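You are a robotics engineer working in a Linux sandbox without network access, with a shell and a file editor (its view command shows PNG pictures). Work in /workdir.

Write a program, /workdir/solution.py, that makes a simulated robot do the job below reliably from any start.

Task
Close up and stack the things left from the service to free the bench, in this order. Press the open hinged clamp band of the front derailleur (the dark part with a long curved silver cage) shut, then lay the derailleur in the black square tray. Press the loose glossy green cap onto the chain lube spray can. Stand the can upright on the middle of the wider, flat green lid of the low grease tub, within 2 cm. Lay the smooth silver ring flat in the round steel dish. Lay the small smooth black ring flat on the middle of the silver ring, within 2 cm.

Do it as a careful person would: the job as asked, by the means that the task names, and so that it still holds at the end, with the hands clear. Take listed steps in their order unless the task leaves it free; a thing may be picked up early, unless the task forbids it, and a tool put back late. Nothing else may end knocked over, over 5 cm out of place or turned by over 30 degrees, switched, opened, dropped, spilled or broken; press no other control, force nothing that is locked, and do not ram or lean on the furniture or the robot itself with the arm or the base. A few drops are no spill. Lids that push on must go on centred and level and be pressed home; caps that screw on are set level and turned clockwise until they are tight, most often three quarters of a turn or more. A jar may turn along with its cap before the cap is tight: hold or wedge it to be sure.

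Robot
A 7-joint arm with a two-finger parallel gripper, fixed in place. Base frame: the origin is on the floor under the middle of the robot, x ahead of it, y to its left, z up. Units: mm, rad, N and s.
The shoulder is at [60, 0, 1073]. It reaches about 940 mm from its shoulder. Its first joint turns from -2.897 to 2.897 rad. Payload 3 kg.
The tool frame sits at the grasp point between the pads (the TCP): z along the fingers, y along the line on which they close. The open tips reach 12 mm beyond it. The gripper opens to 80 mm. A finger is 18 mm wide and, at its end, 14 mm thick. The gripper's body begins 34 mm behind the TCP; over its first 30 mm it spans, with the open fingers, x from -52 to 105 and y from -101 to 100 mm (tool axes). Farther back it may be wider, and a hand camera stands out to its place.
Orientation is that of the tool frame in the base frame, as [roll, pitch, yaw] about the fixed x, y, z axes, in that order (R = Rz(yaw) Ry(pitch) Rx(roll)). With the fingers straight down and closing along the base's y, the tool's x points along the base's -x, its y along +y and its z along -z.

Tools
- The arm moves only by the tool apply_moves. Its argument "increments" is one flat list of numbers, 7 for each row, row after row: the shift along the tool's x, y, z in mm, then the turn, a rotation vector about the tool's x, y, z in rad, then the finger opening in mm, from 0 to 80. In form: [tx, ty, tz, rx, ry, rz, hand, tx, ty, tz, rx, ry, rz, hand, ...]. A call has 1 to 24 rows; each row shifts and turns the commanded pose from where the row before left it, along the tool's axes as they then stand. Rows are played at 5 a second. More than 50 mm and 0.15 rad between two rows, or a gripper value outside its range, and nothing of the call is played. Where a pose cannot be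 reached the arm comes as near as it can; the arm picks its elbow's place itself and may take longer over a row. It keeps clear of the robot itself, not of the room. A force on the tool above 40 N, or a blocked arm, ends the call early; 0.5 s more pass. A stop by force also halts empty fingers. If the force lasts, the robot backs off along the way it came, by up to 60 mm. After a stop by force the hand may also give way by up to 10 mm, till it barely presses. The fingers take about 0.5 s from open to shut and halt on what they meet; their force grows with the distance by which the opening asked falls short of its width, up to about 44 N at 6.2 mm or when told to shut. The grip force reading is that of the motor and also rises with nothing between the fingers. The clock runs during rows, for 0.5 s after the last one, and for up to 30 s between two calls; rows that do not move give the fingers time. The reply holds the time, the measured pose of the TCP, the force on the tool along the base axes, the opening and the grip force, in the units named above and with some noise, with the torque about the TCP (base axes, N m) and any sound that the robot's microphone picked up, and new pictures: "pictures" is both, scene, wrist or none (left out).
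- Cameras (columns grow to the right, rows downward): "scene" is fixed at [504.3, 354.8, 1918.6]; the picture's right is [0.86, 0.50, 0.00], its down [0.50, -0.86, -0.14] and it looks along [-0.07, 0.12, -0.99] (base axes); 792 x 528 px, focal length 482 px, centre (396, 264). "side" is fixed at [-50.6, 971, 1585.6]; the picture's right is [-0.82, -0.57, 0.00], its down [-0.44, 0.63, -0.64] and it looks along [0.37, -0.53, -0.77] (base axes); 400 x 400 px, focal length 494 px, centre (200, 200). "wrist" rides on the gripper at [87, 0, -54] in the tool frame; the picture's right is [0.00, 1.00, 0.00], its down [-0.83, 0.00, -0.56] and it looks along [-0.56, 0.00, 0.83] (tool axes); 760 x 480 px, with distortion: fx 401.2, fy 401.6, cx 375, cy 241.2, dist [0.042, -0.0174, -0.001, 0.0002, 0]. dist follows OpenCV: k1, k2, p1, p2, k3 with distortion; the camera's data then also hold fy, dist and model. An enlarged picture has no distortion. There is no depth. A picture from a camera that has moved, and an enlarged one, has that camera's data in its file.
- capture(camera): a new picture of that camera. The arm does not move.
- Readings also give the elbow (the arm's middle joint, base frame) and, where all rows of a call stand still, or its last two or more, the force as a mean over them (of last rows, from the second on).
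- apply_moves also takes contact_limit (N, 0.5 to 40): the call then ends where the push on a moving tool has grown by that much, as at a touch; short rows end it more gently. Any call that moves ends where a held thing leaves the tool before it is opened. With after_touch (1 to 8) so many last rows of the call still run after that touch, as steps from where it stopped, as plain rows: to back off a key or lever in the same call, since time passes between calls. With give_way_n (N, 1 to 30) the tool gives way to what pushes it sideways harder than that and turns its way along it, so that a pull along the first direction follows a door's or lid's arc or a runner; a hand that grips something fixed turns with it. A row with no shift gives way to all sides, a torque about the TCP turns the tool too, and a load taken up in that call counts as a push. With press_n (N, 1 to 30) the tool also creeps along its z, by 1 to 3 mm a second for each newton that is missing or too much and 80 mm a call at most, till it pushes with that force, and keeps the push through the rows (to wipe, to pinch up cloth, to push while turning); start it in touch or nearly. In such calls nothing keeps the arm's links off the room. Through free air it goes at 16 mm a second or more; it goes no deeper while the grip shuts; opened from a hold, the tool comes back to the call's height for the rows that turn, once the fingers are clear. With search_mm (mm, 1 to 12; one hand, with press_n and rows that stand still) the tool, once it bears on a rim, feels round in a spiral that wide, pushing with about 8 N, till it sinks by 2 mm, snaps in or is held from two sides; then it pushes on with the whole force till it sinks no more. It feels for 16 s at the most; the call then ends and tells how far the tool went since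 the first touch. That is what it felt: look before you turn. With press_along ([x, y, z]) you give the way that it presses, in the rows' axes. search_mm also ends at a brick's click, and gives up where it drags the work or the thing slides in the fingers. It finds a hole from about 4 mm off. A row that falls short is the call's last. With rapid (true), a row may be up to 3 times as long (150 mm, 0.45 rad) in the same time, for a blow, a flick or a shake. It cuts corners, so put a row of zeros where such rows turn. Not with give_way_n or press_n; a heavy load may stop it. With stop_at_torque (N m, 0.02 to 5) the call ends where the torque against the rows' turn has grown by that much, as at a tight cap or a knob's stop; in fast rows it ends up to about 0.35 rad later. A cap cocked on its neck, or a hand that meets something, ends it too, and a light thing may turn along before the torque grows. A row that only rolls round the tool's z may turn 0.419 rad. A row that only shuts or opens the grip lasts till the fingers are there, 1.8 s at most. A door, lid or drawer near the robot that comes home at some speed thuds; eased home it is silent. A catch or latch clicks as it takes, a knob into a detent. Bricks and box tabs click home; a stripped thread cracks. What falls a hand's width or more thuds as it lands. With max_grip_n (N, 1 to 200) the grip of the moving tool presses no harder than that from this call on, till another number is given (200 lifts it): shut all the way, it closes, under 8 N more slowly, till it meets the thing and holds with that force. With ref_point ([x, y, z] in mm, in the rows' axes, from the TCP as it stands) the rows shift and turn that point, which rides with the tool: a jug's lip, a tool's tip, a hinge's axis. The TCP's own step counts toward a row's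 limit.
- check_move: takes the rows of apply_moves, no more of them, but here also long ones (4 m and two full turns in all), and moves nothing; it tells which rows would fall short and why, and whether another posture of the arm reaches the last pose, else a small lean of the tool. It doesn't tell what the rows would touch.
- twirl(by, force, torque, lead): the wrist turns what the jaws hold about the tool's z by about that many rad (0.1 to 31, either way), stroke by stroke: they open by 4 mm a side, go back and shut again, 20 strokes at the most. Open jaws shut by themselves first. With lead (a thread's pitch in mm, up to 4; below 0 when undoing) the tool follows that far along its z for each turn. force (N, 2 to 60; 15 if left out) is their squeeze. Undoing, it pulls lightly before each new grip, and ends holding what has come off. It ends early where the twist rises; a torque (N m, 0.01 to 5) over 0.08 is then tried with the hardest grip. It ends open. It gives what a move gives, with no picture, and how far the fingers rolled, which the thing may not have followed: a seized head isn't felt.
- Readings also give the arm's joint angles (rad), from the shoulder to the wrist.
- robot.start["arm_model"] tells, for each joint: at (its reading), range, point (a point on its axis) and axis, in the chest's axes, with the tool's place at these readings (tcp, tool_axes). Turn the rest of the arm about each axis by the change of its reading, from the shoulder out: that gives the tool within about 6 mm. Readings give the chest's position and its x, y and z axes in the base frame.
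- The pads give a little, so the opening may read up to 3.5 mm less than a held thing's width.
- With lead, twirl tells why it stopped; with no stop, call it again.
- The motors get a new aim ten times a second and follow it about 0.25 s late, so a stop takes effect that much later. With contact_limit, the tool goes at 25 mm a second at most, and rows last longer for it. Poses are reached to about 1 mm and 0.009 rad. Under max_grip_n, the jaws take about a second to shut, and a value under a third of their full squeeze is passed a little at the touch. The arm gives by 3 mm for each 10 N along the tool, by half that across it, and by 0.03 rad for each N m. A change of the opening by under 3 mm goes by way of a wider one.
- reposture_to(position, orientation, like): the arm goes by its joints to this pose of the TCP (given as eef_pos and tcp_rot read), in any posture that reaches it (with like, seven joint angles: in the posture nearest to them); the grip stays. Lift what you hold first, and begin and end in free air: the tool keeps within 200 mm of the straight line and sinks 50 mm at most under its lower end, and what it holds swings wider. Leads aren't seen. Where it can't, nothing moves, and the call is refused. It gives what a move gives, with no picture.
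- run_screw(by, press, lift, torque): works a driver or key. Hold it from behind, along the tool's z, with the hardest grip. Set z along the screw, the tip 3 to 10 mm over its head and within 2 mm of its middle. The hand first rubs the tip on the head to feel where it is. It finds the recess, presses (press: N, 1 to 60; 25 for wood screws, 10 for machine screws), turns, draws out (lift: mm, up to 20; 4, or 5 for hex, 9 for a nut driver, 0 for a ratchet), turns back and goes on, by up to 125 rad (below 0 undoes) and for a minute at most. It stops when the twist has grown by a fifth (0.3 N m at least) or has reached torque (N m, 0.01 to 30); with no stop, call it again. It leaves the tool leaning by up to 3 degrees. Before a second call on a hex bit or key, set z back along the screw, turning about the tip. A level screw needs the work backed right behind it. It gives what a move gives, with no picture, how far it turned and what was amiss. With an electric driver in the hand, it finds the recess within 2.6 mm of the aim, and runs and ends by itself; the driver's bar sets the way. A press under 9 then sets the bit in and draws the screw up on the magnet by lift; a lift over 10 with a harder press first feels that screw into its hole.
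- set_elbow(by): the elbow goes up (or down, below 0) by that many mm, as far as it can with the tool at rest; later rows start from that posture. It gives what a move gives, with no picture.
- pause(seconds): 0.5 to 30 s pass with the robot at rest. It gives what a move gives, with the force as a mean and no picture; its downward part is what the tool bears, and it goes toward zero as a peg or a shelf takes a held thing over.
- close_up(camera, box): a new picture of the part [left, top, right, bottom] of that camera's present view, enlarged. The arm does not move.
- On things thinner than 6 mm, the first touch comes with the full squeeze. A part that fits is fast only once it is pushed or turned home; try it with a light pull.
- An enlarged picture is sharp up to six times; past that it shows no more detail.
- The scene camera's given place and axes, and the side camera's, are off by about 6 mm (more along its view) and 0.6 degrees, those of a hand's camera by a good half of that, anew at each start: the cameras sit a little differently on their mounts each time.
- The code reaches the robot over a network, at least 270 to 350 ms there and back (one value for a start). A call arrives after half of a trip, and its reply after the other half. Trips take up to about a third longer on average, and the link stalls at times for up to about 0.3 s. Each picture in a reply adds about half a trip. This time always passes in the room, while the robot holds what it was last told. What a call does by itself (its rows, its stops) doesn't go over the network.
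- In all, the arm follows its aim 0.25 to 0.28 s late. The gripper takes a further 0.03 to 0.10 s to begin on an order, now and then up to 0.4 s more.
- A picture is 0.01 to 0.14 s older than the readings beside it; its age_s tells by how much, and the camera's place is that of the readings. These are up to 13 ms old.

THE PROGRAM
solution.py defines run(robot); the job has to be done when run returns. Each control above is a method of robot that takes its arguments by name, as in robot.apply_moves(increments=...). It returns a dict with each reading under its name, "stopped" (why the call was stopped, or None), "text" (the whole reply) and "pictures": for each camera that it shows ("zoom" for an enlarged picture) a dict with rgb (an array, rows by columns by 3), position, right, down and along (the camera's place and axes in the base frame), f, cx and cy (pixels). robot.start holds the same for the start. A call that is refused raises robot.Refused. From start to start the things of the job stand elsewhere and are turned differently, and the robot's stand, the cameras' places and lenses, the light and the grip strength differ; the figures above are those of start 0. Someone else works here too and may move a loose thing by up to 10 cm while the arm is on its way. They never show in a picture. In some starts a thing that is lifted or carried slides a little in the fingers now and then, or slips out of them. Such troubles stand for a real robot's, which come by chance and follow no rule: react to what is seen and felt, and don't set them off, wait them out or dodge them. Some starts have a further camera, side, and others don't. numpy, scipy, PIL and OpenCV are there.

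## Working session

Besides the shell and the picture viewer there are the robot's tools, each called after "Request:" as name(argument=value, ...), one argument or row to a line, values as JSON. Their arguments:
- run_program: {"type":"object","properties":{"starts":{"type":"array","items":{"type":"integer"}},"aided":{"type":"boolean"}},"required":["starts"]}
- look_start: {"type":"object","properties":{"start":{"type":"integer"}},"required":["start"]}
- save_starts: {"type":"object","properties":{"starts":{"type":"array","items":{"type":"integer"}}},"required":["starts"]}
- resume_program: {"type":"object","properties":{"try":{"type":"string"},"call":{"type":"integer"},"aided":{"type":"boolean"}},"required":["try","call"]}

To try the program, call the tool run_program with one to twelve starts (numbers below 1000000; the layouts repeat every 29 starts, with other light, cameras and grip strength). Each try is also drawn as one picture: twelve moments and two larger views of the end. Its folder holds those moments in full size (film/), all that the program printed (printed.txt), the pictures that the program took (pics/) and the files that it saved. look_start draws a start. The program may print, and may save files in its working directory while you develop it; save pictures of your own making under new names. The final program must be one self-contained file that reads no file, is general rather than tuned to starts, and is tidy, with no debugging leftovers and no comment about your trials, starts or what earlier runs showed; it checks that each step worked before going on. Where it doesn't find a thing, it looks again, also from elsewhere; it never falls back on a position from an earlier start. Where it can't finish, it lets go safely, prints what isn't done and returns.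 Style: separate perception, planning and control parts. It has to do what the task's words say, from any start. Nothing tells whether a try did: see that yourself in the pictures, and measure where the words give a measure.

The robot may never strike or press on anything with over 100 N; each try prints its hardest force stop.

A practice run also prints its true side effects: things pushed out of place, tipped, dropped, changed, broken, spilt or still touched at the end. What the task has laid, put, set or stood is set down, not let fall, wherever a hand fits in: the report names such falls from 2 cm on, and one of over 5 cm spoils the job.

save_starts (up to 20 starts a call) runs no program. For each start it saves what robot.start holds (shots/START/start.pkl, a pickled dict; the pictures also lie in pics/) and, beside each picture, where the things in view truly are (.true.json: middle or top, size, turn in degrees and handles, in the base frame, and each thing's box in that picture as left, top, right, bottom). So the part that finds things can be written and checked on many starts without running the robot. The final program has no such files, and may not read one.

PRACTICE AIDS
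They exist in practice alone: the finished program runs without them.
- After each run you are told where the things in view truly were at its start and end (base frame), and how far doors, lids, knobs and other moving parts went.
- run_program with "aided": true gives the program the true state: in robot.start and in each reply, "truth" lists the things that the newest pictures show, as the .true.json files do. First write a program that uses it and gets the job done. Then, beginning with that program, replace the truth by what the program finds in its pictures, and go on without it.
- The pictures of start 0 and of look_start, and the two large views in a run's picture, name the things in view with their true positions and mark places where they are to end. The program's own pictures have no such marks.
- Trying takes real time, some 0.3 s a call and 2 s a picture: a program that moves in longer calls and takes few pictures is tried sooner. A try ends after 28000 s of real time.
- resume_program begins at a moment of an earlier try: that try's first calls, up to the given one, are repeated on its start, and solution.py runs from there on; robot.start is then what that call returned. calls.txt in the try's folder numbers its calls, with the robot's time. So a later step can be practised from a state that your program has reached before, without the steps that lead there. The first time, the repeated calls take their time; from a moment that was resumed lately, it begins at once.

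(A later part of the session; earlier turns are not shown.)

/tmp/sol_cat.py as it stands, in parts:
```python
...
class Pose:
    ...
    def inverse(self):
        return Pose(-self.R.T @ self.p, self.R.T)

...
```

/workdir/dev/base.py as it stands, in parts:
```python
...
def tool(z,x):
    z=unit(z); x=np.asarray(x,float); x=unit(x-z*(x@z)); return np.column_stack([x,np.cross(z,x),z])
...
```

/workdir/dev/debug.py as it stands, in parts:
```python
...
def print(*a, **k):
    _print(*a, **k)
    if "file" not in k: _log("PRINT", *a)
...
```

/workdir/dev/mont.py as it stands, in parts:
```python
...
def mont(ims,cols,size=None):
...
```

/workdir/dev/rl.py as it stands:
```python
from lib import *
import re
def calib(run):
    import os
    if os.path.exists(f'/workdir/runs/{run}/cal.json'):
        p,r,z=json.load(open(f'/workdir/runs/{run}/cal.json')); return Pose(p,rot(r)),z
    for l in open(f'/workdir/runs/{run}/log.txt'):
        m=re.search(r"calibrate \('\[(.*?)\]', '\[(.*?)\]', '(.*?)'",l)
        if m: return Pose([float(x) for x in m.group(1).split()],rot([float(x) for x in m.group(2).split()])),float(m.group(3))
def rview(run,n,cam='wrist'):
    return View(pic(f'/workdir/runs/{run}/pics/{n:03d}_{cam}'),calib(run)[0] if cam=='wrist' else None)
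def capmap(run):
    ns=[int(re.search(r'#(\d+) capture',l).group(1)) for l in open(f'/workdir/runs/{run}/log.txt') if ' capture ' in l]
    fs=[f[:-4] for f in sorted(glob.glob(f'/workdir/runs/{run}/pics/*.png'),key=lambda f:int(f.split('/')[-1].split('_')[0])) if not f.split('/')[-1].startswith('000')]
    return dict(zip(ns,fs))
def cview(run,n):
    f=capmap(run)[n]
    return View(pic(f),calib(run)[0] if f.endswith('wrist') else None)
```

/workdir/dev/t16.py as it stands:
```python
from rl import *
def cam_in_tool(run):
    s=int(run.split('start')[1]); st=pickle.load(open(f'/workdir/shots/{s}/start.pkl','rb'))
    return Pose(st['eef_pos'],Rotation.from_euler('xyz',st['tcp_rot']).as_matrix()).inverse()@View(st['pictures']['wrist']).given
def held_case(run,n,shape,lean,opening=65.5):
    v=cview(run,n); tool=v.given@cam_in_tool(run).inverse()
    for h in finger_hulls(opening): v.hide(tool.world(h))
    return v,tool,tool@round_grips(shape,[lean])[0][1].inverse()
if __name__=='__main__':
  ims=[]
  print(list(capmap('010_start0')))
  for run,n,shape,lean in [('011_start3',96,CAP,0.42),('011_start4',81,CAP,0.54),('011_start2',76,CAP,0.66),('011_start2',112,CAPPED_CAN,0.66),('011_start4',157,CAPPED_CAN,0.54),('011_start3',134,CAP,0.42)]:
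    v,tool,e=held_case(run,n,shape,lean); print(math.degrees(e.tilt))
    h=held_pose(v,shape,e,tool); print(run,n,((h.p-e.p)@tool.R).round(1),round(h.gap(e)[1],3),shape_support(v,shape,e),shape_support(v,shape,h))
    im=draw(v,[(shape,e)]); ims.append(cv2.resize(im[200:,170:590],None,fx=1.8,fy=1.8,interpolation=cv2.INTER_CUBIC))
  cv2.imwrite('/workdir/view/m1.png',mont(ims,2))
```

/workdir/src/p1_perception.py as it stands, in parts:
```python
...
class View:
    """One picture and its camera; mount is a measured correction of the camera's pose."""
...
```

Request:
run_program(
  starts=[1,3,4,5,6,7,9,10],
  aided=true,
)

```text
start 1: the program ran to its end; ended at 53 s after 12 calls; force stops 0; side effects: none; picture: runs/012_start1/film.png
truly, at the start (base frame, mm): derailleur clamp band middle [412.0, -450.0, 798.0], turned to 100.0 degrees (shut 0.0, open 100.0); front derailleur middle [417.0, -494.0, 778.0], turned -137.0 degrees; gear tray top [310.0, -693.0, 763.0], turned 40.0 degrees; chain lube can middle [940.0, -6.0, 841.0], turned 137.0 degrees; grease tub lid middle [781.0, -202.0, 802.0], turned -135.0 degrees; headset cup middle [506.0, -420.0, 766.0], turned 17.0 degrees; parts dish top [598.0, -288.0, 774.0], turned 174.0 degrees; headset spacer middle [556.0, -466.0, 765.0], turned 21.0 degrees
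truly, at the end (base frame, mm): derailleur clamp band middle [412.0, -450.0, 798.0], turned to 100.0 degrees (shut 0.0, open 100.0); front derailleur middle [417.0, -494.0, 778.0], turned -137.0 degrees; gear tray top [310.0, -693.0, 763.0], turned 40.0 degrees; chain lube can middle [940.0, -6.0, 841.0], turned 137.0 degrees; grease tub lid middle [781.0, -202.0, 802.0], turned -135.0 degrees; headset cup middle [506.0, -420.0, 766.0], turned 17.0 degrees; parts dish top [598.0, -288.0, 774.0], turned 174.0 degrees; headset spacer middle [556.0, -466.0, 765.0], turned 21.0 degrees; derailleur cable arm middle [450.0, -575.0, 798.0], turned to -0.0 degrees (shut 0.0, open 25.0); 16-tooth sprocket middle [580.0, -594.0, 761.0], turned -135.0 degrees; derailleur cage middle [382.0, -506.0, 802.0], slid to -0.0 (shut 0.0, open 12.0); worn brake pad middle [660.0, -508.0, 765.0], turned -145.0 degrees; 18-tooth sprocket middle [654.0, -654.0, 761.0], turned -115.0 degrees; new brake pad middle [701.0, -551.0, 765.0], turned -136.0 degrees; left pedal spindle middle [719.0, -471.0, 772.0], turned to -0.0 degrees (shut 0.0, open 360.0); worn brake pad middle [745.0, -598.0, 765.0], turned -127.0 degrees
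truly, parts that move: derailleur clamp band turns from 0 (shut) to 100 (open) degrees: 100 at the start, 100 to 100 on the way, 100 at the end; derailleur cage slides from 0 (shut) to 12 (open) mm: -0 at the start, -0 to -0 on the way, -0 at the end; derailleur cable arm turns from 0 (shut) to 25 (open) degrees: -0 at the start, -0 to -0 on the way, -0 at the end; left pedal spindle turns from 0 (shut) to 360 (open) degrees: -0 at the start, -0 to -0 on the way, -0 at the end; kickstand foot slides from 0 (shut) to 40 (open) mm: 0 at the start, 0 to 0 on the way, 0 at the end
Stopping: the arm fell short of its aim
Not done: press the clamp band shut; lay the derailleur in the tray; press the cap onto the can; stand the can on the grease tub; lay the silver ring in the dish; lay the black ring on the silver ring

start 3: the program ran to its end; ended at 50 s after 12 calls; force stops 0; side effects: none; picture: runs/012_start3/film.png
truly, at the start (base frame, mm): derailleur clamp band middle [742.0, -6.0, 798.0], turned to 100.0 degrees (shut 0.0, open 100.0); front derailleur middle [706.0, -31.0, 778.0], turned 163.0 degrees; gear tray top [791.0, -240.0, 763.0], turned 170.0 degrees; chain lube can middle [561.0, 667.0, 841.0], turned 141.0 degrees; grease tub lid middle [695.0, 460.0, 802.0], turned -90.0 degrees; headset cup middle [507.0, 118.0, 766.0], turned -84.0 degrees; parts dish top [662.0, 312.0, 774.0], turned -4.0 degrees; headset spacer middle [506.0, -51.0, 765.0], turned 81.0 degrees; derailleur cage middle [678.0, -7.0, 802.0], slid to -0.0 (shut 0.0, open 12.0); derailleur cable arm middle [652.0, -100.0, 798.0], turned to -0.0 degrees (shut 0.0, open 25.0)
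truly, at the end (base frame, mm): derailleur clamp band middle [742.0, -6.0, 798.0], turned to 100.0 degrees (shut 0.0, open 100.0); front derailleur middle [706.0, -31.0, 778.0], turned 163.0 degrees; gear tray top [791.0, -240.0, 763.0], turned 170.0 degrees; chain lube can middle [561.0, 667.0, 841.0], turned 141.0 degrees; grease tub lid middle [695.0, 460.0, 802.0], turned -90.0 degrees; headset cup middle [507.0, 118.0, 766.0], turned -84.0 degrees; parts dish top [662.0, 312.0, 774.0], turned -4.0 degrees; headset spacer middle [506.0, -51.0, 765.0], turned 81.0 degrees; derailleur cage middle [678.0, -7.0, 802.0], slid to -0.0 (shut 0.0, open 12.0); 16-tooth sprocket middle [830.0, 40.0, 761.0], turned -90.0 degrees; worn brake pad middle [826.0, 157.0, 765.0], turned -100.0 degrees; new brake pad middle [885.0, 156.0, 765.0], turned -91.0 degrees; left pedal spindle middle [842.0, 225.0, 772.0], turned to -0.0 degrees (shut 0.0, open 360.0); 18-tooth sprocket middle [925.0, 50.0, 761.0], turned -70.0 degrees; derailleur cable arm middle [652.0, -100.0, 798.0], turned to -0.0 degrees (shut 0.0, open 25.0); worn brake pad middle [950.0, 154.0, 765.0], turned -82.0 degrees
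truly, parts that move: derailleur clamp band turns from 0 (shut) to 100 (open) degrees: 100 at the start, 100 to 100 on the way, 100 at the end; derailleur cage slides from 0 (shut) to 12 (open) mm: -0 at the start, -0 to -0 on the way, -0 at the end; derailleur cable arm turns from 0 (shut) to 25 (open) degrees: -0 at the start, -0 to -0 on the way, -0 at the end; kickstand foot slides from 0 (shut) to 40 (open) mm: 0 at the start, 0 to 0 on the way, 0 at the end; kickstand lock collar turns from 0 (shut) to 180 (open) degrees: -0 at the start, -0 to -0 on the way, -0 at the end; left pedal spindle turns from 0 (shut) to 360 (open) degrees: -0 at the start, -0 to -0 on the way, -0 at the end
Stopping: the arm fell short of its aim
Not done: press the clamp band shut; lay the derailleur in the tray; press the cap onto the can; stand the can on the grease tub; lay the silver ring in the dish; lay the black ring on the silver ring

start 4: the program ran to its end; ended at 59 s after 14 calls; force stops 0; side effects: none; picture: runs/012_start4/film.png
truly, at the start (base frame, mm): derailleur clamp band middle [517.0, 486.0, 798.0], turned to 100.0 degrees (shut 0.0, open 100.0); front derailleur middle [494.0, 448.0, 778.0], turned -173.0 degrees; gear tray top [718.0, 312.0, 763.0], turned 145.0 degrees; chain lube can middle [11.0, 847.0, 841.0], turned 28.0 degrees; grease tub lid middle [166.0, 746.0, 802.0], turned -45.0 degrees; headset cup middle [384.0, 395.0, 766.0], turned 43.0 degrees; parts dish top [215.0, 526.0, 774.0], turned -127.0 degrees; headset spacer middle [390.0, 573.0, 765.0], turned 163.0 degrees; derailleur cable arm middle [472.0, 363.0, 798.0], turned to -0.0 degrees (shut 0.0, open 25.0); derailleur cage middle [458.0, 458.0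, 802.0], slid to -0.0 (shut 0.0, open 12.0); steel parts dish middle [215.0, 526.0, 781.0], turned -127.0 degrees; 16-tooth sprocket middle [559.0, 544.0, 761.0], turned -45.0 degrees; worn brake pad middle [473.0, 624.0, 765.0], turned -55.0 degrees
truly, at the end (base frame, mm): derailleur clamp band middle [517.0, 486.0, 798.0], turned to 100.0 degrees (shut 0.0, open 100.0); front derailleur middle [494.0, 448.0, 778.0], turned -173.0 degrees; gear tray top [718.0, 312.0, 763.0], turned 145.0 degrees; chain lube can middle [11.0, 847.0, 841.0], turned 28.0 degrees; grease tub lid middle [166.0, 746.0, 802.0], turned -45.0 degrees; headset cup middle [384.0, 395.0, 766.0], turned 43.0 degrees; parts dish top [215.0, 526.0, 774.0], turned -127.0 degrees; headset spacer middle [390.0, 573.0, 765.0], turned 163.0 degrees; derailleur cage middle [458.0, 458.0, 802.0], slid to -0.0 (shut 0.0, open 12.0); 16-tooth sprocket middle [559.0, 544.0, 761.0], turned -45.0 degrees; worn brake pad middle [473.0, 624.0, 765.0], turned -55.0 degrees; new brake pad middle [516.0, 665.0, 765.0], turned -46.0 degrees; 18-tooth sprocket middle [619.0, 619.0, 761.0], turned -25.0 degrees; worn brake pad middle [563.0, 710.0, 765.0], turned -37.0 degrees; left pedal spindle middle [436.0, 684.0, 772.0], turned to -0.0 degrees (shut 0.0, open 360.0); right pedal spindle middle [493.0, 754.0, 772.0], turned to -0.0 degrees (shut 0.0, open 360.0)
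truly, parts that move: derailleur clamp band turns from 0 (shut) to 100 (open) degrees: 100 at the start, 100 to 100 on the way, 100 at the end; derailleur cable arm turns from 0 (shut) to 25 (open) degrees: -0 at the start, -0 to -0 on the way, -0 at the end; derailleur cage slides from 0 (shut) to 12 (open) mm: -0 at the start, -0 to -0 on the way, -0 at the end; left pedal spindle turns from 0 (shut) to 360 (open) degrees: -0 at the start, -0 to -0 on the way, -0 at the end; right pedal spindle turns from 0 (shut) to 360 (open) degrees: -0 at the start, -0 to -0 on the way, -0 at the end
Stopping: the arm fell short of its aim
Not done: press the clamp band shut; lay the derailleur in the tray; press the cap onto the can; stand the can on the grease tub; lay the silver ring in the dish; lay the black ring on the silver ring

start 5: the program ran to its end; ended at 42 s after 8 calls; force stops 0; side effects: none; picture: runs/012_start5/film.png
truly, at the start (base frame, mm): derailleur clamp band middle [650.0, 389.0, 798.0], turned to 100.0 degrees (shut 0.0, open 100.0); front derailleur middle [607.0, 376.0, 778.0], turned 145.0 degrees; gear tray top [799.0, 319.0, 763.0], turned -145.0 degrees; chain lube can middle [21.0, 803.0, 841.0], turned 5.0 degrees; grease tub lid middle [237.0, 746.0, 802.0], turned -45.0 degrees; headset cup middle [389.0, 365.0, 766.0], turned -134.0 degrees; parts dish top [341.0, 501.0, 774.0], turned 152.0 degrees; headset spacer middle [497.0, 353.0, 765.0], turned -170.0 degrees; steel parts dish middle [341.0, 501.0, 781.0], turned 152.0 degrees; derailleur cable arm middle [535.0, 327.0, 798.0], turned to -0.0 degrees (shut 0.0, open 25.0); derailleur cage middle [588.0, 407.0, 802.0], slid to -0.0 (shut 0.0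, open 12.0)
truly, at the end (base frame, mm): derailleur clamp band middle [650.0, 389.0, 798.0], turned to 100.0 degrees (shut 0.0, open 100.0); front derailleur middle [607.0, 376.0, 778.0], turned 145.0 degrees; gear tray top [799.0, 319.0, 763.0], turned -145.0 degrees; chain lube can middle [21.0, 803.0, 841.0], turned 5.0 degrees; grease tub lid middle [237.0, 746.0, 802.0], turned -45.0 degrees; headset cup middle [389.0, 365.0, 766.0], turned -134.0 degrees; parts dish top [341.0, 501.0, 774.0], turned 152.0 degrees; headset spacer middle [497.0, 353.0, 765.0], turned -170.0 degrees; gear tray middle [799.0, 319.0, 777.0], turned -145.0 degrees; jockey wheel middle [742.0, 353.0, 767.0], turned -25.0 degrees; jockey wheel middle [796.0, 397.0, 767.0], turned -45.0 degrees; derailleur cage middle [588.0, 407.0, 802.0], slid to -0.0 (shut 0.0, open 12.0); derailleur cable arm middle [535.0, 327.0, 798.0], turned to -0.0 degrees (shut 0.0, open 25.0); saddle middle [954.0, 148.0, 793.0], turned -122.0 degrees; kickstand foot middle [1000.0, 357.0, 771.0], slid to 0.0 (shut 0.0, open 40.0); kickstand lock collar middle [1002.0, 359.0, 771.0], turned to -0.0 degrees (shut 0.0, open 180.0)
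truly, parts that move: derailleur clamp band turns from 0 (shut) to 100 (open) degrees: 100 at the start, 100 to 100 on the way, 100 at the end; derailleur cable arm turns from 0 (shut) to 25 (open) degrees: -0 at the start, -0 to -0 on the way, -0 at the end; derailleur cage slides from 0 (shut) to 12 (open) mm: -0 at the start, -0 to -0 on the way, -0 at the end; left pedal spindle turns from 0 (shut) to 360 (open) degrees: -0 at the start, -0 to -0 on the way, -0 at the end; kickstand foot slides from 0 (shut) to 40 (open) mm: 0 at the start, 0 to 0 on the way, 0 at the end; kickstand lock collar turns from 0 (shut) to 180 (open) degrees: -0 at the start, -0 to -0 on the way, -0 at the end
Stopping: the arm fell short of its aim
Not done: press the clamp band shut; lay the derailleur in the tray; press the cap onto the can; stand the can on the grease tub; lay the silver ring in the dish; lay the black ring on the silver ring

start 6: the program ran to its end; ended at 424 s after 187 calls; force stops 0; side effects: none; picture: runs/012_start6/film.png
truly, at the start (base frame, mm): derailleur clamp band middle [466.0, 218.0, 798.0], turned to 100.0 degrees (shut 0.0, open 100.0); front derailleur middle [509.0, 227.0, 778.0], turned -40.0 degrees; gear tray top [747.0, 199.0, 763.0], turned 49.0 degrees; chain lube can middle [9.0, 740.0, 841.0], turned 146.0 degrees; grease tub lid middle [202.0, 569.0, 802.0], turned -45.0 degrees; headset cup middle [429.0, 160.0, 766.0], turned 101.0 degrees; parts dish top [281.0, 373.0, 774.0], turned 162.0 degrees; headset spacer middle [457.0, 326.0, 765.0], turned -117.0 degrees; derailleur cage middle [526.0, 194.0, 802.0], slid to -0.0 (shut 0.0, open 12.0); derailleur cable arm middle [586.0, 269.0, 798.0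], turned to -0.0 degrees (shut 0.0, open 25.0)
truly, at the end (base frame, mm): derailleur clamp band middle [732.0, 217.0, 790.0], turned to 0.1 degrees (shut 0.0, open 100.0); front derailleur middle [741.0, 192.0, 782.0], turned -71.0 degrees; gear tray top [747.0, 199.0, 763.0], turned 49.0 degrees; chain lube can middle [202.0, 570.0, 890.0], turned 131.0 degrees; grease tub lid middle [202.0, 569.0, 802.0], turned -45.0 degrees; headset cup middle [281.0, 373.0, 780.0], turned 147.0 degrees; parts dish top [281.0, 373.0, 774.0], turned 163.0 degrees; headset spacer middle [282.0, 373.0, 791.0], turned -102.0 degrees; lid middle [202.0, 570.0, 962.0], turned -45.0 degrees; steel parts dish middle [281.0, 373.0, 781.0], turned 163.0 degrees; grease tub middle [202.0, 569.0, 782.0], turned -45.0 degrees; left pedal middle [424.0, 537.0, 772.0], turned -33.0 degrees; left pedal spindle middle [471.0, 507.0, 772.0], turned to -0.0 degrees (shut 0.0, open 360.0); worn brake pad middle [508.0, 448.0, 765.0], turned -55.0 degrees; new brake pad middle [551.0, 488.0, 765.0], turned -46.0 degrees; tyre lever middle [308.0, 679.0, 764.0], turned 39.0 degrees
truly, parts that move: derailleur clamp band turns from 0 (shut) to 100 (open) degrees: 100 at the start, -0 to 100 on the way, 0.1 at the end; derailleur cage slides from 0 (shut) to 12 (open) mm: -0 at the start, -0 to -0 on the way, -0 at the end; derailleur cable arm turns from 0 (shut) to 25 (open) degrees: -0 at the start, -0 to -0 on the way, -0 at the end; left pedal spindle turns from 0 (shut) to 360 (open) degrees: -0 at the start, -0 to -0 on the way, -0 at the end; kickstand foot slides from 0 (shut) to 40 (open) mm: 0 at the start, 0 to 0 on the way, 0 at the end; kickstand lock collar turns from 0 (shut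) to 180 (open) degrees: -0 at the start, -0 to -0 on the way, -0 at the end; bell lever turns from 0 (shut) to 20 (open) degrees: -0 at the start, -0 to -0 on the way, -0 at the end; lamp key slides from 0 (shut) to 2 (open) mm: -0 at the start, -0 to -0 on the way, -0 at the end
press the clamp band shut: it does not hold yet
All steps are done.

start 7: the program ran to its end; ended at 481 s after 205 calls; force stops 0; side effects: none; picture: runs/012_start7/film.png
truly, at the start (base frame, mm): derailleur clamp band middle [580.0, 504.0, 798.0], turned to 100.0 degrees (shut 0.0, open 100.0); front derailleur middle [539.0, 487.0, 778.0], turned 151.0 degrees; gear tray top [703.0, 403.0, 763.0], turned 148.0 degrees; chain lube can middle [102.0, 868.0, 841.0], turned -33.0 degrees; grease tub lid middle [202.0, 781.0, 802.0], turned -45.0 degrees; headset cup middle [424.0, 402.0, 766.0], turned -135.0 degrees; parts dish top [293.0, 633.0, 774.0], turned -45.0 degrees; headset spacer middle [346.0, 496.0, 765.0], turned 90.0 degrees; derailleur cable arm middle [471.0, 431.0, 798.0], turned to -0.0 degrees (shut 0.0, open 25.0)
truly, at the end (base frame, mm): derailleur clamp band middle [699.0, 391.0, 790.0], turned to 0.0 degrees (shut 0.0, open 100.0); front derailleur middle [678.0, 375.0, 782.0], turned -143.0 degrees; gear tray top [703.0, 403.0, 763.0], turned 148.0 degrees; chain lube can middle [202.0, 780.0, 890.0], turned -48.0 degrees; grease tub lid middle [202.0, 781.0, 802.0], turned -45.0 degrees; headset cup middle [296.0, 631.0, 780.0], turned -134.0 degrees; parts dish top [293.0, 633.0, 774.0], turned -45.0 degrees; headset spacer middle [295.0, 628.0, 791.0], turned 120.0 degrees; lid middle [202.0, 780.0, 962.0], turned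 27.0 degrees; steel parts dish middle [293.0, 633.0, 781.0], turned -45.0 degrees; grease tub middle [202.0, 781.0, 782.0], turned -45.0 degrees; left pedal middle [424.0, 750.0, 772.0], turned -33.0 degrees; left pedal spindle middle [471.0, 719.0, 772.0], turned to -0.0 degrees (shut 0.0, open 360.0); worn brake pad middle [508.0, 660.0, 765.0], turned -55.0 degrees; new brake pad middle [551.0, 701.0, 765.0], turned -46.0 degrees; tyre lever middle [308.0, 891.0, 764.0], turned 39.0 degrees
truly, parts that move: derailleur clamp band turns from 0 (shut) to 100 (open) degrees: 100 at the start, -0 to 100 on the way, 0 at the end; derailleur cable arm turns from 0 (shut) to 25 (open) degrees: -0 at the start, -0 to -0 on the way, -0 at the end; derailleur cage slides from 0 (shut) to 12 (open) mm: -0 at the start, -0 to -0 on the way, -0 at the end; left pedal spindle turns from 0 (shut) to 360 (open) degrees: -0 at the start, -0 to -0 on the way, -0 at the end; kickstand foot slides from 0 (shut) to 40 (open) mm: 0 at the start, 0 to 0 on the way, 0 at the end; kickstand lock collar turns from 0 (shut) to 180 (open) degrees: -0 at the start, -0 to -0 on the way, -0 at the end; bell lever turns from 0 (shut) to 20 (open) degrees: -0 at the start, -0 to -0 on the way, -0 at the end; lamp key slides from 0 (shut) to 2 (open) mm: -0 at the start, -0 to -0 on the way, -0 at the end
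press the cap onto the can: stopped in row 10: the held thing left the tool; the commanded pose is now the measured one
lay the silver ring in the dish: stopped in row 18: the held thing left the tool; the commanded pose is now the measured one
All steps are done.

start 9: the program ran to its end; ended at 43 s after 9 calls; force stops 0; side effects: none; picture: runs/012_start9/film.png
truly, at the start (base frame, mm): derailleur clamp band middle [604.0, 461.0, 798.0], turned to 100.0 degrees (shut 0.0, open 100.0); front derailleur middle [566.0, 438.0, 778.0], turned 158.0 degrees; gear tray top [785.0, 344.0, 763.0], turned -158.0 degrees; chain lube can middle [152.0, 886.0, 841.0], turned 96.0 degrees; grease tub lid middle [237.0, 746.0, 802.0], turned -45.0 degrees; headset cup middle [465.0, 552.0, 766.0], turned -71.0 degrees; parts dish top [350.0, 612.0, 774.0], turned 134.0 degrees; headset spacer middle [343.0, 423.0, 765.0], turned 172.0 degrees; derailleur cable arm middle [506.0, 374.0, 798.0], turned to -0.0 degrees (shut 0.0, open 25.0)
truly, at the end (base frame, mm): derailleur clamp band middle [604.0, 461.0, 798.0], turned to 100.0 degrees (shut 0.0, open 100.0); front derailleur middle [566.0, 438.0, 778.0], turned 158.0 degrees; gear tray top [785.0, 344.0, 763.0], turned -158.0 degrees; chain lube can middle [152.0, 886.0, 841.0], turned 96.0 degrees; grease tub lid middle [237.0, 746.0, 802.0], turned -45.0 degrees; headset cup middle [465.0, 552.0, 766.0], turned -71.0 degrees; parts dish top [350.0, 612.0, 774.0], turned 134.0 degrees; headset spacer middle [343.0, 423.0, 765.0], turned 172.0 degrees; jockey wheel middle [736.0, 389.0, 767.0], turned -38.0 degrees; gear tray middle [785.0, 344.0, 777.0], turned -158.0 degrees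; jockey wheel middle [799.0, 421.0, 767.0], turned -58.0 degrees; derailleur cage middle [540.0, 464.0, 802.0], slid to -0.0 (shut 0.0, open 12.0); derailleur cable arm middle [506.0, 374.0, 798.0], turned to -0.0 degrees (shut 0.0, open 25.0); 16-tooth sprocket middle [629.0, 545.0, 761.0], turned -45.0 degrees; 18-tooth sprocket middle [689.0, 619.0, 761.0], turned -25.0 degrees; kickstand foot middle [1000.0, 357.0, 771.0], slid to 0.0 (shut 0.0, open 40.0)
truly, parts that move: derailleur clamp band turns from 0 (shut) to 100 (open) degrees: 100 at the start, 100 to 100 on the way, 100 at the end; derailleur cable arm turns from 0 (shut) to 25 (open) degrees: -0 at the start, -0 to -0 on the way, -0 at the end; derailleur cage slides from 0 (shut) to 12 (open) mm: -0 at the start, -0 to -0 on the way, -0 at the end; left pedal spindle turns from 0 (shut) to 360 (open) degrees: -0 at the start, -0 to -0 on the way, -0 at the end; kickstand foot slides from 0 (shut) to 40 (open) mm: 0 at the start, 0 to 0 on the way, 0 at the end
Stopping: the arm fell short of its aim
Not done: press the clamp band shut; lay the derailleur in the tray; press the cap onto the can; stand the can on the grease tub; lay the silver ring in the dish; lay the black ring on the silver ring

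start 10: the program ran to its end; ended at 54 s after 12 calls; force stops 0; side effects: none; picture: runs/012_start10/film.png
truly, at the start (base frame, mm): derailleur clamp band middle [537.0, 387.0, 799.0], turned to 100.0 degrees (shut 0.0, open 100.0); front derailleur middle [538.0, 431.0, 779.0], turned 37.0 degrees; gear tray top [714.0, 334.0, 763.0], turned -69.0 degrees; chain lube can middle [142.0, 856.0, 841.0], turned -41.0 degrees; grease tub lid middle [202.0, 781.0, 802.0], turned -45.0 degrees; headset cup middle [398.0, 631.0, 766.0], turned 130.0 degrees; parts dish top [269.0, 551.0, 774.0], turned -54.0 degrees; headset spacer middle [393.0, 464.0, 765.0], turned 50.0 degrees; lid middle [120.0, 672.0, 783.0], turned -45.0 degrees; steel parts dish middle [269.0, 551.0, 781.0], turned -54.0 degrees
truly, at the end (base frame, mm): derailleur clamp band middle [537.0, 387.0, 799.0], turned to 100.0 degrees (shut 0.0, open 100.0); front derailleur middle [538.0, 431.0, 779.0], turned 37.0 degrees; gear tray top [714.0, 334.0, 763.0], turned -69.0 degrees; chain lube can middle [142.0, 856.0, 841.0], turned -41.0 degrees; grease tub lid middle [202.0, 781.0, 802.0], turned -45.0 degrees; headset cup middle [398.0, 631.0, 766.0], turned 130.0 degrees; parts dish top [269.0, 551.0, 774.0], turned -54.0 degrees; headset spacer middle [393.0, 464.0, 765.0], turned 50.0 degrees; derailleur cable arm middle [515.0, 516.0, 797.0], turned to -0.0 degrees (shut 0.0, open 25.0); derailleur cage middle [574.0, 440.0, 803.0], slid to -0.0 (shut 0.0, open 12.0); 16-tooth sprocket middle [594.0, 580.0, 761.0], turned -45.0 degrees; worn brake pad middle [508.0, 660.0, 765.0], turned -55.0 degrees; new brake pad middle [551.0, 701.0, 765.0], turned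 -46.0 degrees; left pedal spindle middle [471.0, 719.0, 772.0], turned to -0.0 degrees (shut 0.0, open 360.0); 18-tooth sprocket middle [654.0, 654.0, 761.0], turned -25.0 degrees; worn brake pad middle [598.0, 745.0, 765.0], turned -37.0 degrees
truly, parts that move: derailleur clamp band turns from 0 (shut) to 100 (open) degrees: 100 at the start, 100 to 100 on the way, 100 at the end; derailleur cable arm turns from 0 (shut) to 25 (open) degrees: -0 at the start, -0 to -0 on the way, -0 at the end; derailleur cage slides from 0 (shut) to 12 (open) mm: -0 at the start, -0 to -0 on the way, -0 at the end; left pedal spindle turns from 0 (shut) to 360 (open) degrees: -0 at the start, -0 to -0 on the way, -0 at the end; kickstand foot slides from 0 (shut) to 40 (open) mm: 0 at the start, 0 to 0 on the way, 0 at the end
Stopping: the arm fell short of its aim
Not done: press the clamp band shut; lay the derailleur in the tray; press the cap onto the can; stand the can on the grease tub; lay the silver ring in the dish; lay the black ring on the silver ring
```

```bash
cd /workdir && for s in 5 1; do grep -v leads runs/012_start$s/log.txt | cut -c1-200; done; cat runs/012_start5/calls.txt | cut -c1-200 | tail -5
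```

```text
   97 #1 apply 24  t28 [494.1 378.6 1095.5] F [-0.7 -0.5 0.3] op 79.9  
   99 #2 apply 13  t31 [558.4 376.6 1096.0] F [-0.2 -0.4 0.7] op 79.9  
  100 #3 apply  5  t33 [558.4 377.2 1025.1] F [0.0 -0.4 -0.4] op 79.9  
  102 #4 capture wrist
  104 #5 apply 18  t38 [764.1 315.3 1023.1] F [0.1 1.0 0.4] op 79.9  
  105 #6 apply  1  t39 [764.2 317.3 1024.8] F [0.3 -0.4 -0.3] op 79.9  
  107 #7 capture wrist
  108 #8 apply  5  t42 [763.3 316.2 1092.8] F [-0.3 0.0 -0.4] op 79.9  out of reach, approached as far as the arm can: row 3 (row 3: the arm is stretched; short by 18.0 mm and 0.0 rad) 
  108 PRINT Stopping: the arm fell short of its aim
  108 PRINT Not done: press the clamp band shut; lay the derailleur in the tray; press the cap onto the can; stand the can on the grease tub; lay the silver ring in the dish; lay the black ring on the
  108 end
  102 #1 apply 24  t31 [439.7 -420.4 1089.7] F [0.7 1.2 -0.7] op 80.0  
  103 #2 apply  4  t32 [419.2 -451.2 1089.8] F [0.0 0.1 -0.2] op 80.0  
  104 #3 apply  5  t34 [419.5 -450.8 1024.9] F [-0.2 0.4 0.6] op 80.0  
  106 #4 capture wrist
  108 #5 apply 15  t39 [412.7 -669.8 1025.1] F [-0.2 0.5 0.4] op 80.0  
  109 #6 apply  1  t40 [410.6 -670.9 1025.3] F [-0.4 0.8 -0.5] op 80.0  
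  110 #7 capture wrist
  113 #8 apply 24  t46 [525.4 -591.6 1025.2] F [-0.6 0.3 0.2] op 80.0  
  115 #9 apply  7  t48 [540.9 -579.5 1024.7] F [-0.5 0.0 -0.4] op 80.0  
  116 #10 apply  1  t50 [540.6 -579.7 1025.3] F [-0.1 0.9 -0.1] op 80.0  
  117 #11 capture wrist
  119 #12 apply  5  t52 [538.9 -579.3 1108.3] F [0.5 -0.8 0.1] op 80.0  out of reach, approached as far as the arm can: row 4 (row 4: the arm is stretched; short by 34.0 mm and 0.0 rad) 
  119 PRINT Stopping: the arm fell short of its aim
  119 PRINT Not done: press the clamp band shut; lay the derailleur in the tray; press the cap onto the can; stand the can on the grease tub; lay the silver ring in the dish; lay the black ring on the
  119 end
4 33.4 s capture
5 38.1 s apply_moves
6 39.2 s apply_moves
7 39.5 s capture
8 41.5 s apply_moves
```

```bash
cd /workdir && python dev/sum.py 012_start6 012_start7 | cut -c1-260; grep -n -B6 -A8 "left the tool" runs/012_start7/log.txt | grep -v PRINT | cut -c1-250
```

```text
== 012_start6
#18    132 calibrate ('[-2.7 2.7 3.8]', '[0.0053 -0.0019 0.0011]', '759.56')
#33    157 band 70
#33    157 PRINT press the clamp band shut: it does not hold yet
#47    177 band 5
#63    211 band truth 2.6
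#68    225 band truth 0.1
#187   407 PRINT All steps are done.
#187   407 end
== 012_start7
#14    117 calibrate ('[-0.8 -0.3 2.8]', '[-0.0023 -0.0048 -0.0054]', '757.49')
#75    232 #75 apply 15 t205 [102.1 749.9 965.8] F [-0.2 0.3 -0.7] op 0.0 STOP stopped in row 10: the held thing left the tool; the commanded pose is now the measured one heard: thud | HELD true-tool [-59 8 174] true-belief [20 10 -176]
#75    232 PRINT press the cap onto the can: stopped in row 10: the held thing left the tool; the commanded pose is now the measured one
#155   369 #155 apply 18 t376 [294.5 631.0 862.0] F [0.3 -0.1 -0.1] op 0.0 STOP stopped in row 18: the held thing left the tool; the commanded pose is now the measured one | HELD true-tool [2 4 82] true-belief [4 -2 -72] tilt 0/0
#155   369 PRINT lay the silver ring in the dish: stopped in row 18: the held thing left the tool; the commanded pose is now the measured one
#205   442 PRINT All steps are done.
#205   442 end
117-  224 #70 apply  8 7.0 t192 [121.2 670.4 816.3] F [-0.1 -0.1 -0.5] op 79.5  
118-  225 #71 apply 10 6.0 t195 [120.5 669.7 787.2] F [0.3 -0.9 0.0] op 79.5  
119-  226 #72 apply  3  t197 [120.6 669.6 787.3] F [0.4 0.5 0.2] op 65.9  
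120-  227 #73 apply  6  t199 [120.5 669.6 802.6] F [-0.3 0.2 0.0] op 65.9  | HELD true-tool [-3 1 4] true-belief [-1 -1 2] tilt 0/0
121-  227    plan 0.50 [868.15 1.52 917.60 -0.12 -0.53 -2.93]
122-  230 #74 apply 11  t202 [121.4 670.1 965.1] F [-0.3 0.6 0.4] op 65.9  | HELD true-tool [-2 0 3] true-belief [-1 -0 3] tilt 0/0
123:  232 #75 apply 15  t205 [102.1 749.9 965.8] F [-0.2 0.3 -0.7] op 0.0 STOP stopped in row 10: the held thing left the tool; the commanded pose is now the measured one heard: thud | HELD true-tool [-59 8 174] true-belief [20 10 -176] tilt 0/6
125-  233 #76 pause  0  t208 [101.8 750.1 966.4] F [0.0 0.1 0.0] op 0.0  | HELD true-tool [-59 8 175] true-belief [20 10 -177] tilt 0/6
126-  234 #77 apply  3  t209 [101.3 749.1 1021.5] F [1.0 -0.3 -0.3] op 0.0  
127-  235 #78 capture wrist
128-  236    seen spray can [101.4 866.8 757.5] yaw 0 tilt 0 match 0.84 share 1.00 err [-0.6 -1.2]
129-  238    seen green cap [122.3 758.9 757.5] yaw 0 tilt 0 match 0.94 share 0.97 err [0.3 -1.1]
130-  238    plan 4.73 [761.31 1.49 780.49 0.00 0.00 -1.13]
131-  239    plan inf
132-  239    plan 5.19 [761.31 1.49 780.49 -0.10 -0.11 -2.44]
--
254-  362 #150 apply  5 6.0 t364 [423.1 400.4 772.7] F [0.5 0.2 0.8] op 58.5 touch 
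255-  363 #151 apply  2  t365 [423.1 400.4 773.5] F [0.4 0.4 0.8] op 58.5  
256-  364 #152 apply  3  t366 [423.1 400.8 773.2] F [-0.4 0.0 0.9] op 44.3  
257-  365 #153 apply  6  t369 [423.4 400.9 788.6] F [0.7 -0.5 -1.0] op 44.3  | HELD true-tool [1 0 8] true-belief [1 0 2] tilt 0/0
258-  365    plan 0.02 [672.93 1.22 786.40 -0.00 -0.00 -2.45]
259-  366 #154 apply  5  t370 [422.5 400.2 860.8] F [0.5 0.1 -0.5] op 44.3  | HELD true-tool [1 -1 7] true-belief [1 1 3] tilt 0/0
260:  369 #155 apply 18  t376 [294.5 631.0 862.0] F [0.3 -0.1 -0.1] op 0.0 STOP stopped in row 18: the held thing left the tool; the commanded pose is now the measured one | HELD true-tool [2 4 82] true-belief [4 -2 -72] tilt 0/0
262-  370 #156 pause  0  t379 [294.5 631.0 861.9] F [0.5 0.0 -0.3] op 0.0  | HELD true-tool [2 4 82] true-belief [4 -2 -72] tilt 0/0
263-  371 #157 apply  7  t381 [294.8 630.4 1022.4] F [0.7 0.6 -0.3] op 0.0  
264-  371    plan 0.01 [730.83 1.15 1022.49 0.00 0.00 -2.52]
265-  371 #158 apply  3  t383 [359.1 667.5 1021.7] F [0.9 -1.1 -0.2] op 0.0  
266-  372 #159 apply  1  t384 [359.6 666.3 1023.1] F [-0.1 -0.8 0.5] op 0.0  
267-  373 #160 capture wrist
268-  373    seen steel dish [292.2 631.0 757.5] yaw 0 tilt 0 match 0.96 share 1.00 err [-0.8 -2.0]
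269-  374    seen silver ring [296.6 627.5 770.7] yaw 0 tilt 0 match 0.91 share 1.00 err [-1.4 -1.5]
```

```bash
cd /workdir && grep -v leads runs/012_start7/log.txt | head -16 | cut -c1-120; cat > dev/t20.py <<'E'
from t16 import *
for run in ('012_start7','012_start6'):
  cm=capmap(run); ns=[n for n in cm if cm[n].endswith('wrist')]
  for n in ns[:5]:
    v=View(pic(cm[n])); tool=v.given@cam_in_tool(run).inverse(); print(run,n,tool.p.round(),'lean %.2f'%(math.pi-tool.tilt),'bearing %.0f'%math.degrees(tool.yaw))
ims=[cv2.imread(capmap(r)[n]+'.png') for r,n in [('012_start7',4),('012_start7',7),('012_start7',11),('012_start7',14),('012_start6',33),('012_start6',47)]]
cv2.imwrite('/workdir/view/m1.png',mont(ims,2))
E
cd dev; python t20.py
```

```text
   96 #1 apply 24  t29 [482.2 385.8 1159.2] F [0.2 -0.4 0.5] op 80.1  
   98 #2 apply 15  t33 [490.1 472.7 1158.7] F [0.8 -0.1 0.0] op 80.1  
   99 #3 apply  9  t36 [488.8 473.8 1025.0] F [-0.2 -0.3 0.3] op 80.1  
  101 #4 capture wrist
  103 #5 apply 21  t42 [686.2 411.8 1024.5] F [0.7 -0.1 0.1] op 80.1  
  104 #6 apply  1  t42 [685.2 411.5 1025.2] F [-0.7 0.8 0.3] op 80.1  
  105 #7 capture wrist
  106 #8 apply  5  t45 [684.7 409.2 1154.3] F [0.0 0.0 -0.5] op 80.1  
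  109 #9 apply 16  t49 [318.6 486.0 1154.8] F [0.2 0.4 0.2] op 80.1  
  109 #10 apply  1  t50 [318.6 484.3 1154.8] F [0.8 0.3 0.0] op 80.1  
  111 #11 capture wrist
  112 #12 apply  8  t53 [501.6 401.9 1155.5] F [-0.9 0.6 0.2] op 80.1  
  114 #13 apply  9  t56 [502.8 401.5 1025.4] F [-0.7 -1.1 0.9] op 80.1  
  116 #14 capture wrist
  117    calibrate ('[-0.8 -0.3 2.8]', '[-0.0023 -0.0048 -0.0054]', '757.49')
  120    seen derailleur [540.6 486.1 757.5] yaw 151 tilt 0 match 0.86 share 1.00 err [1.6 -0.9]
012_start7 4 [ 488.  470. 1025.] lean 0.51 bearing 14
012_start7 7 [ 683.  410. 1025.] lean 0.00 bearing -86
012_start7 11 [ 317.  483. 1155.] lean 0.00 bearing -134
012_start7 14 [ 501.  401. 1026.] lean 0.01 bearing -134
012_start7 17 [586. 517. 878.] lean 0.00 bearing -119
012_start6 4 [ 456.  236. 1026.] lean 0.50 bearing -4
012_start6 7 [ 671.  191. 1025.] lean 0.01 bearing -72
012_start6 11 [ 594.  337. 1024.] lean 0.25 bearing 133
012_start6 15 [ 294.  292. 1155.] lean 0.01 bearing -152
012_start6 18 [ 444.  158. 1026.] lean 0.00 bearing -153
```

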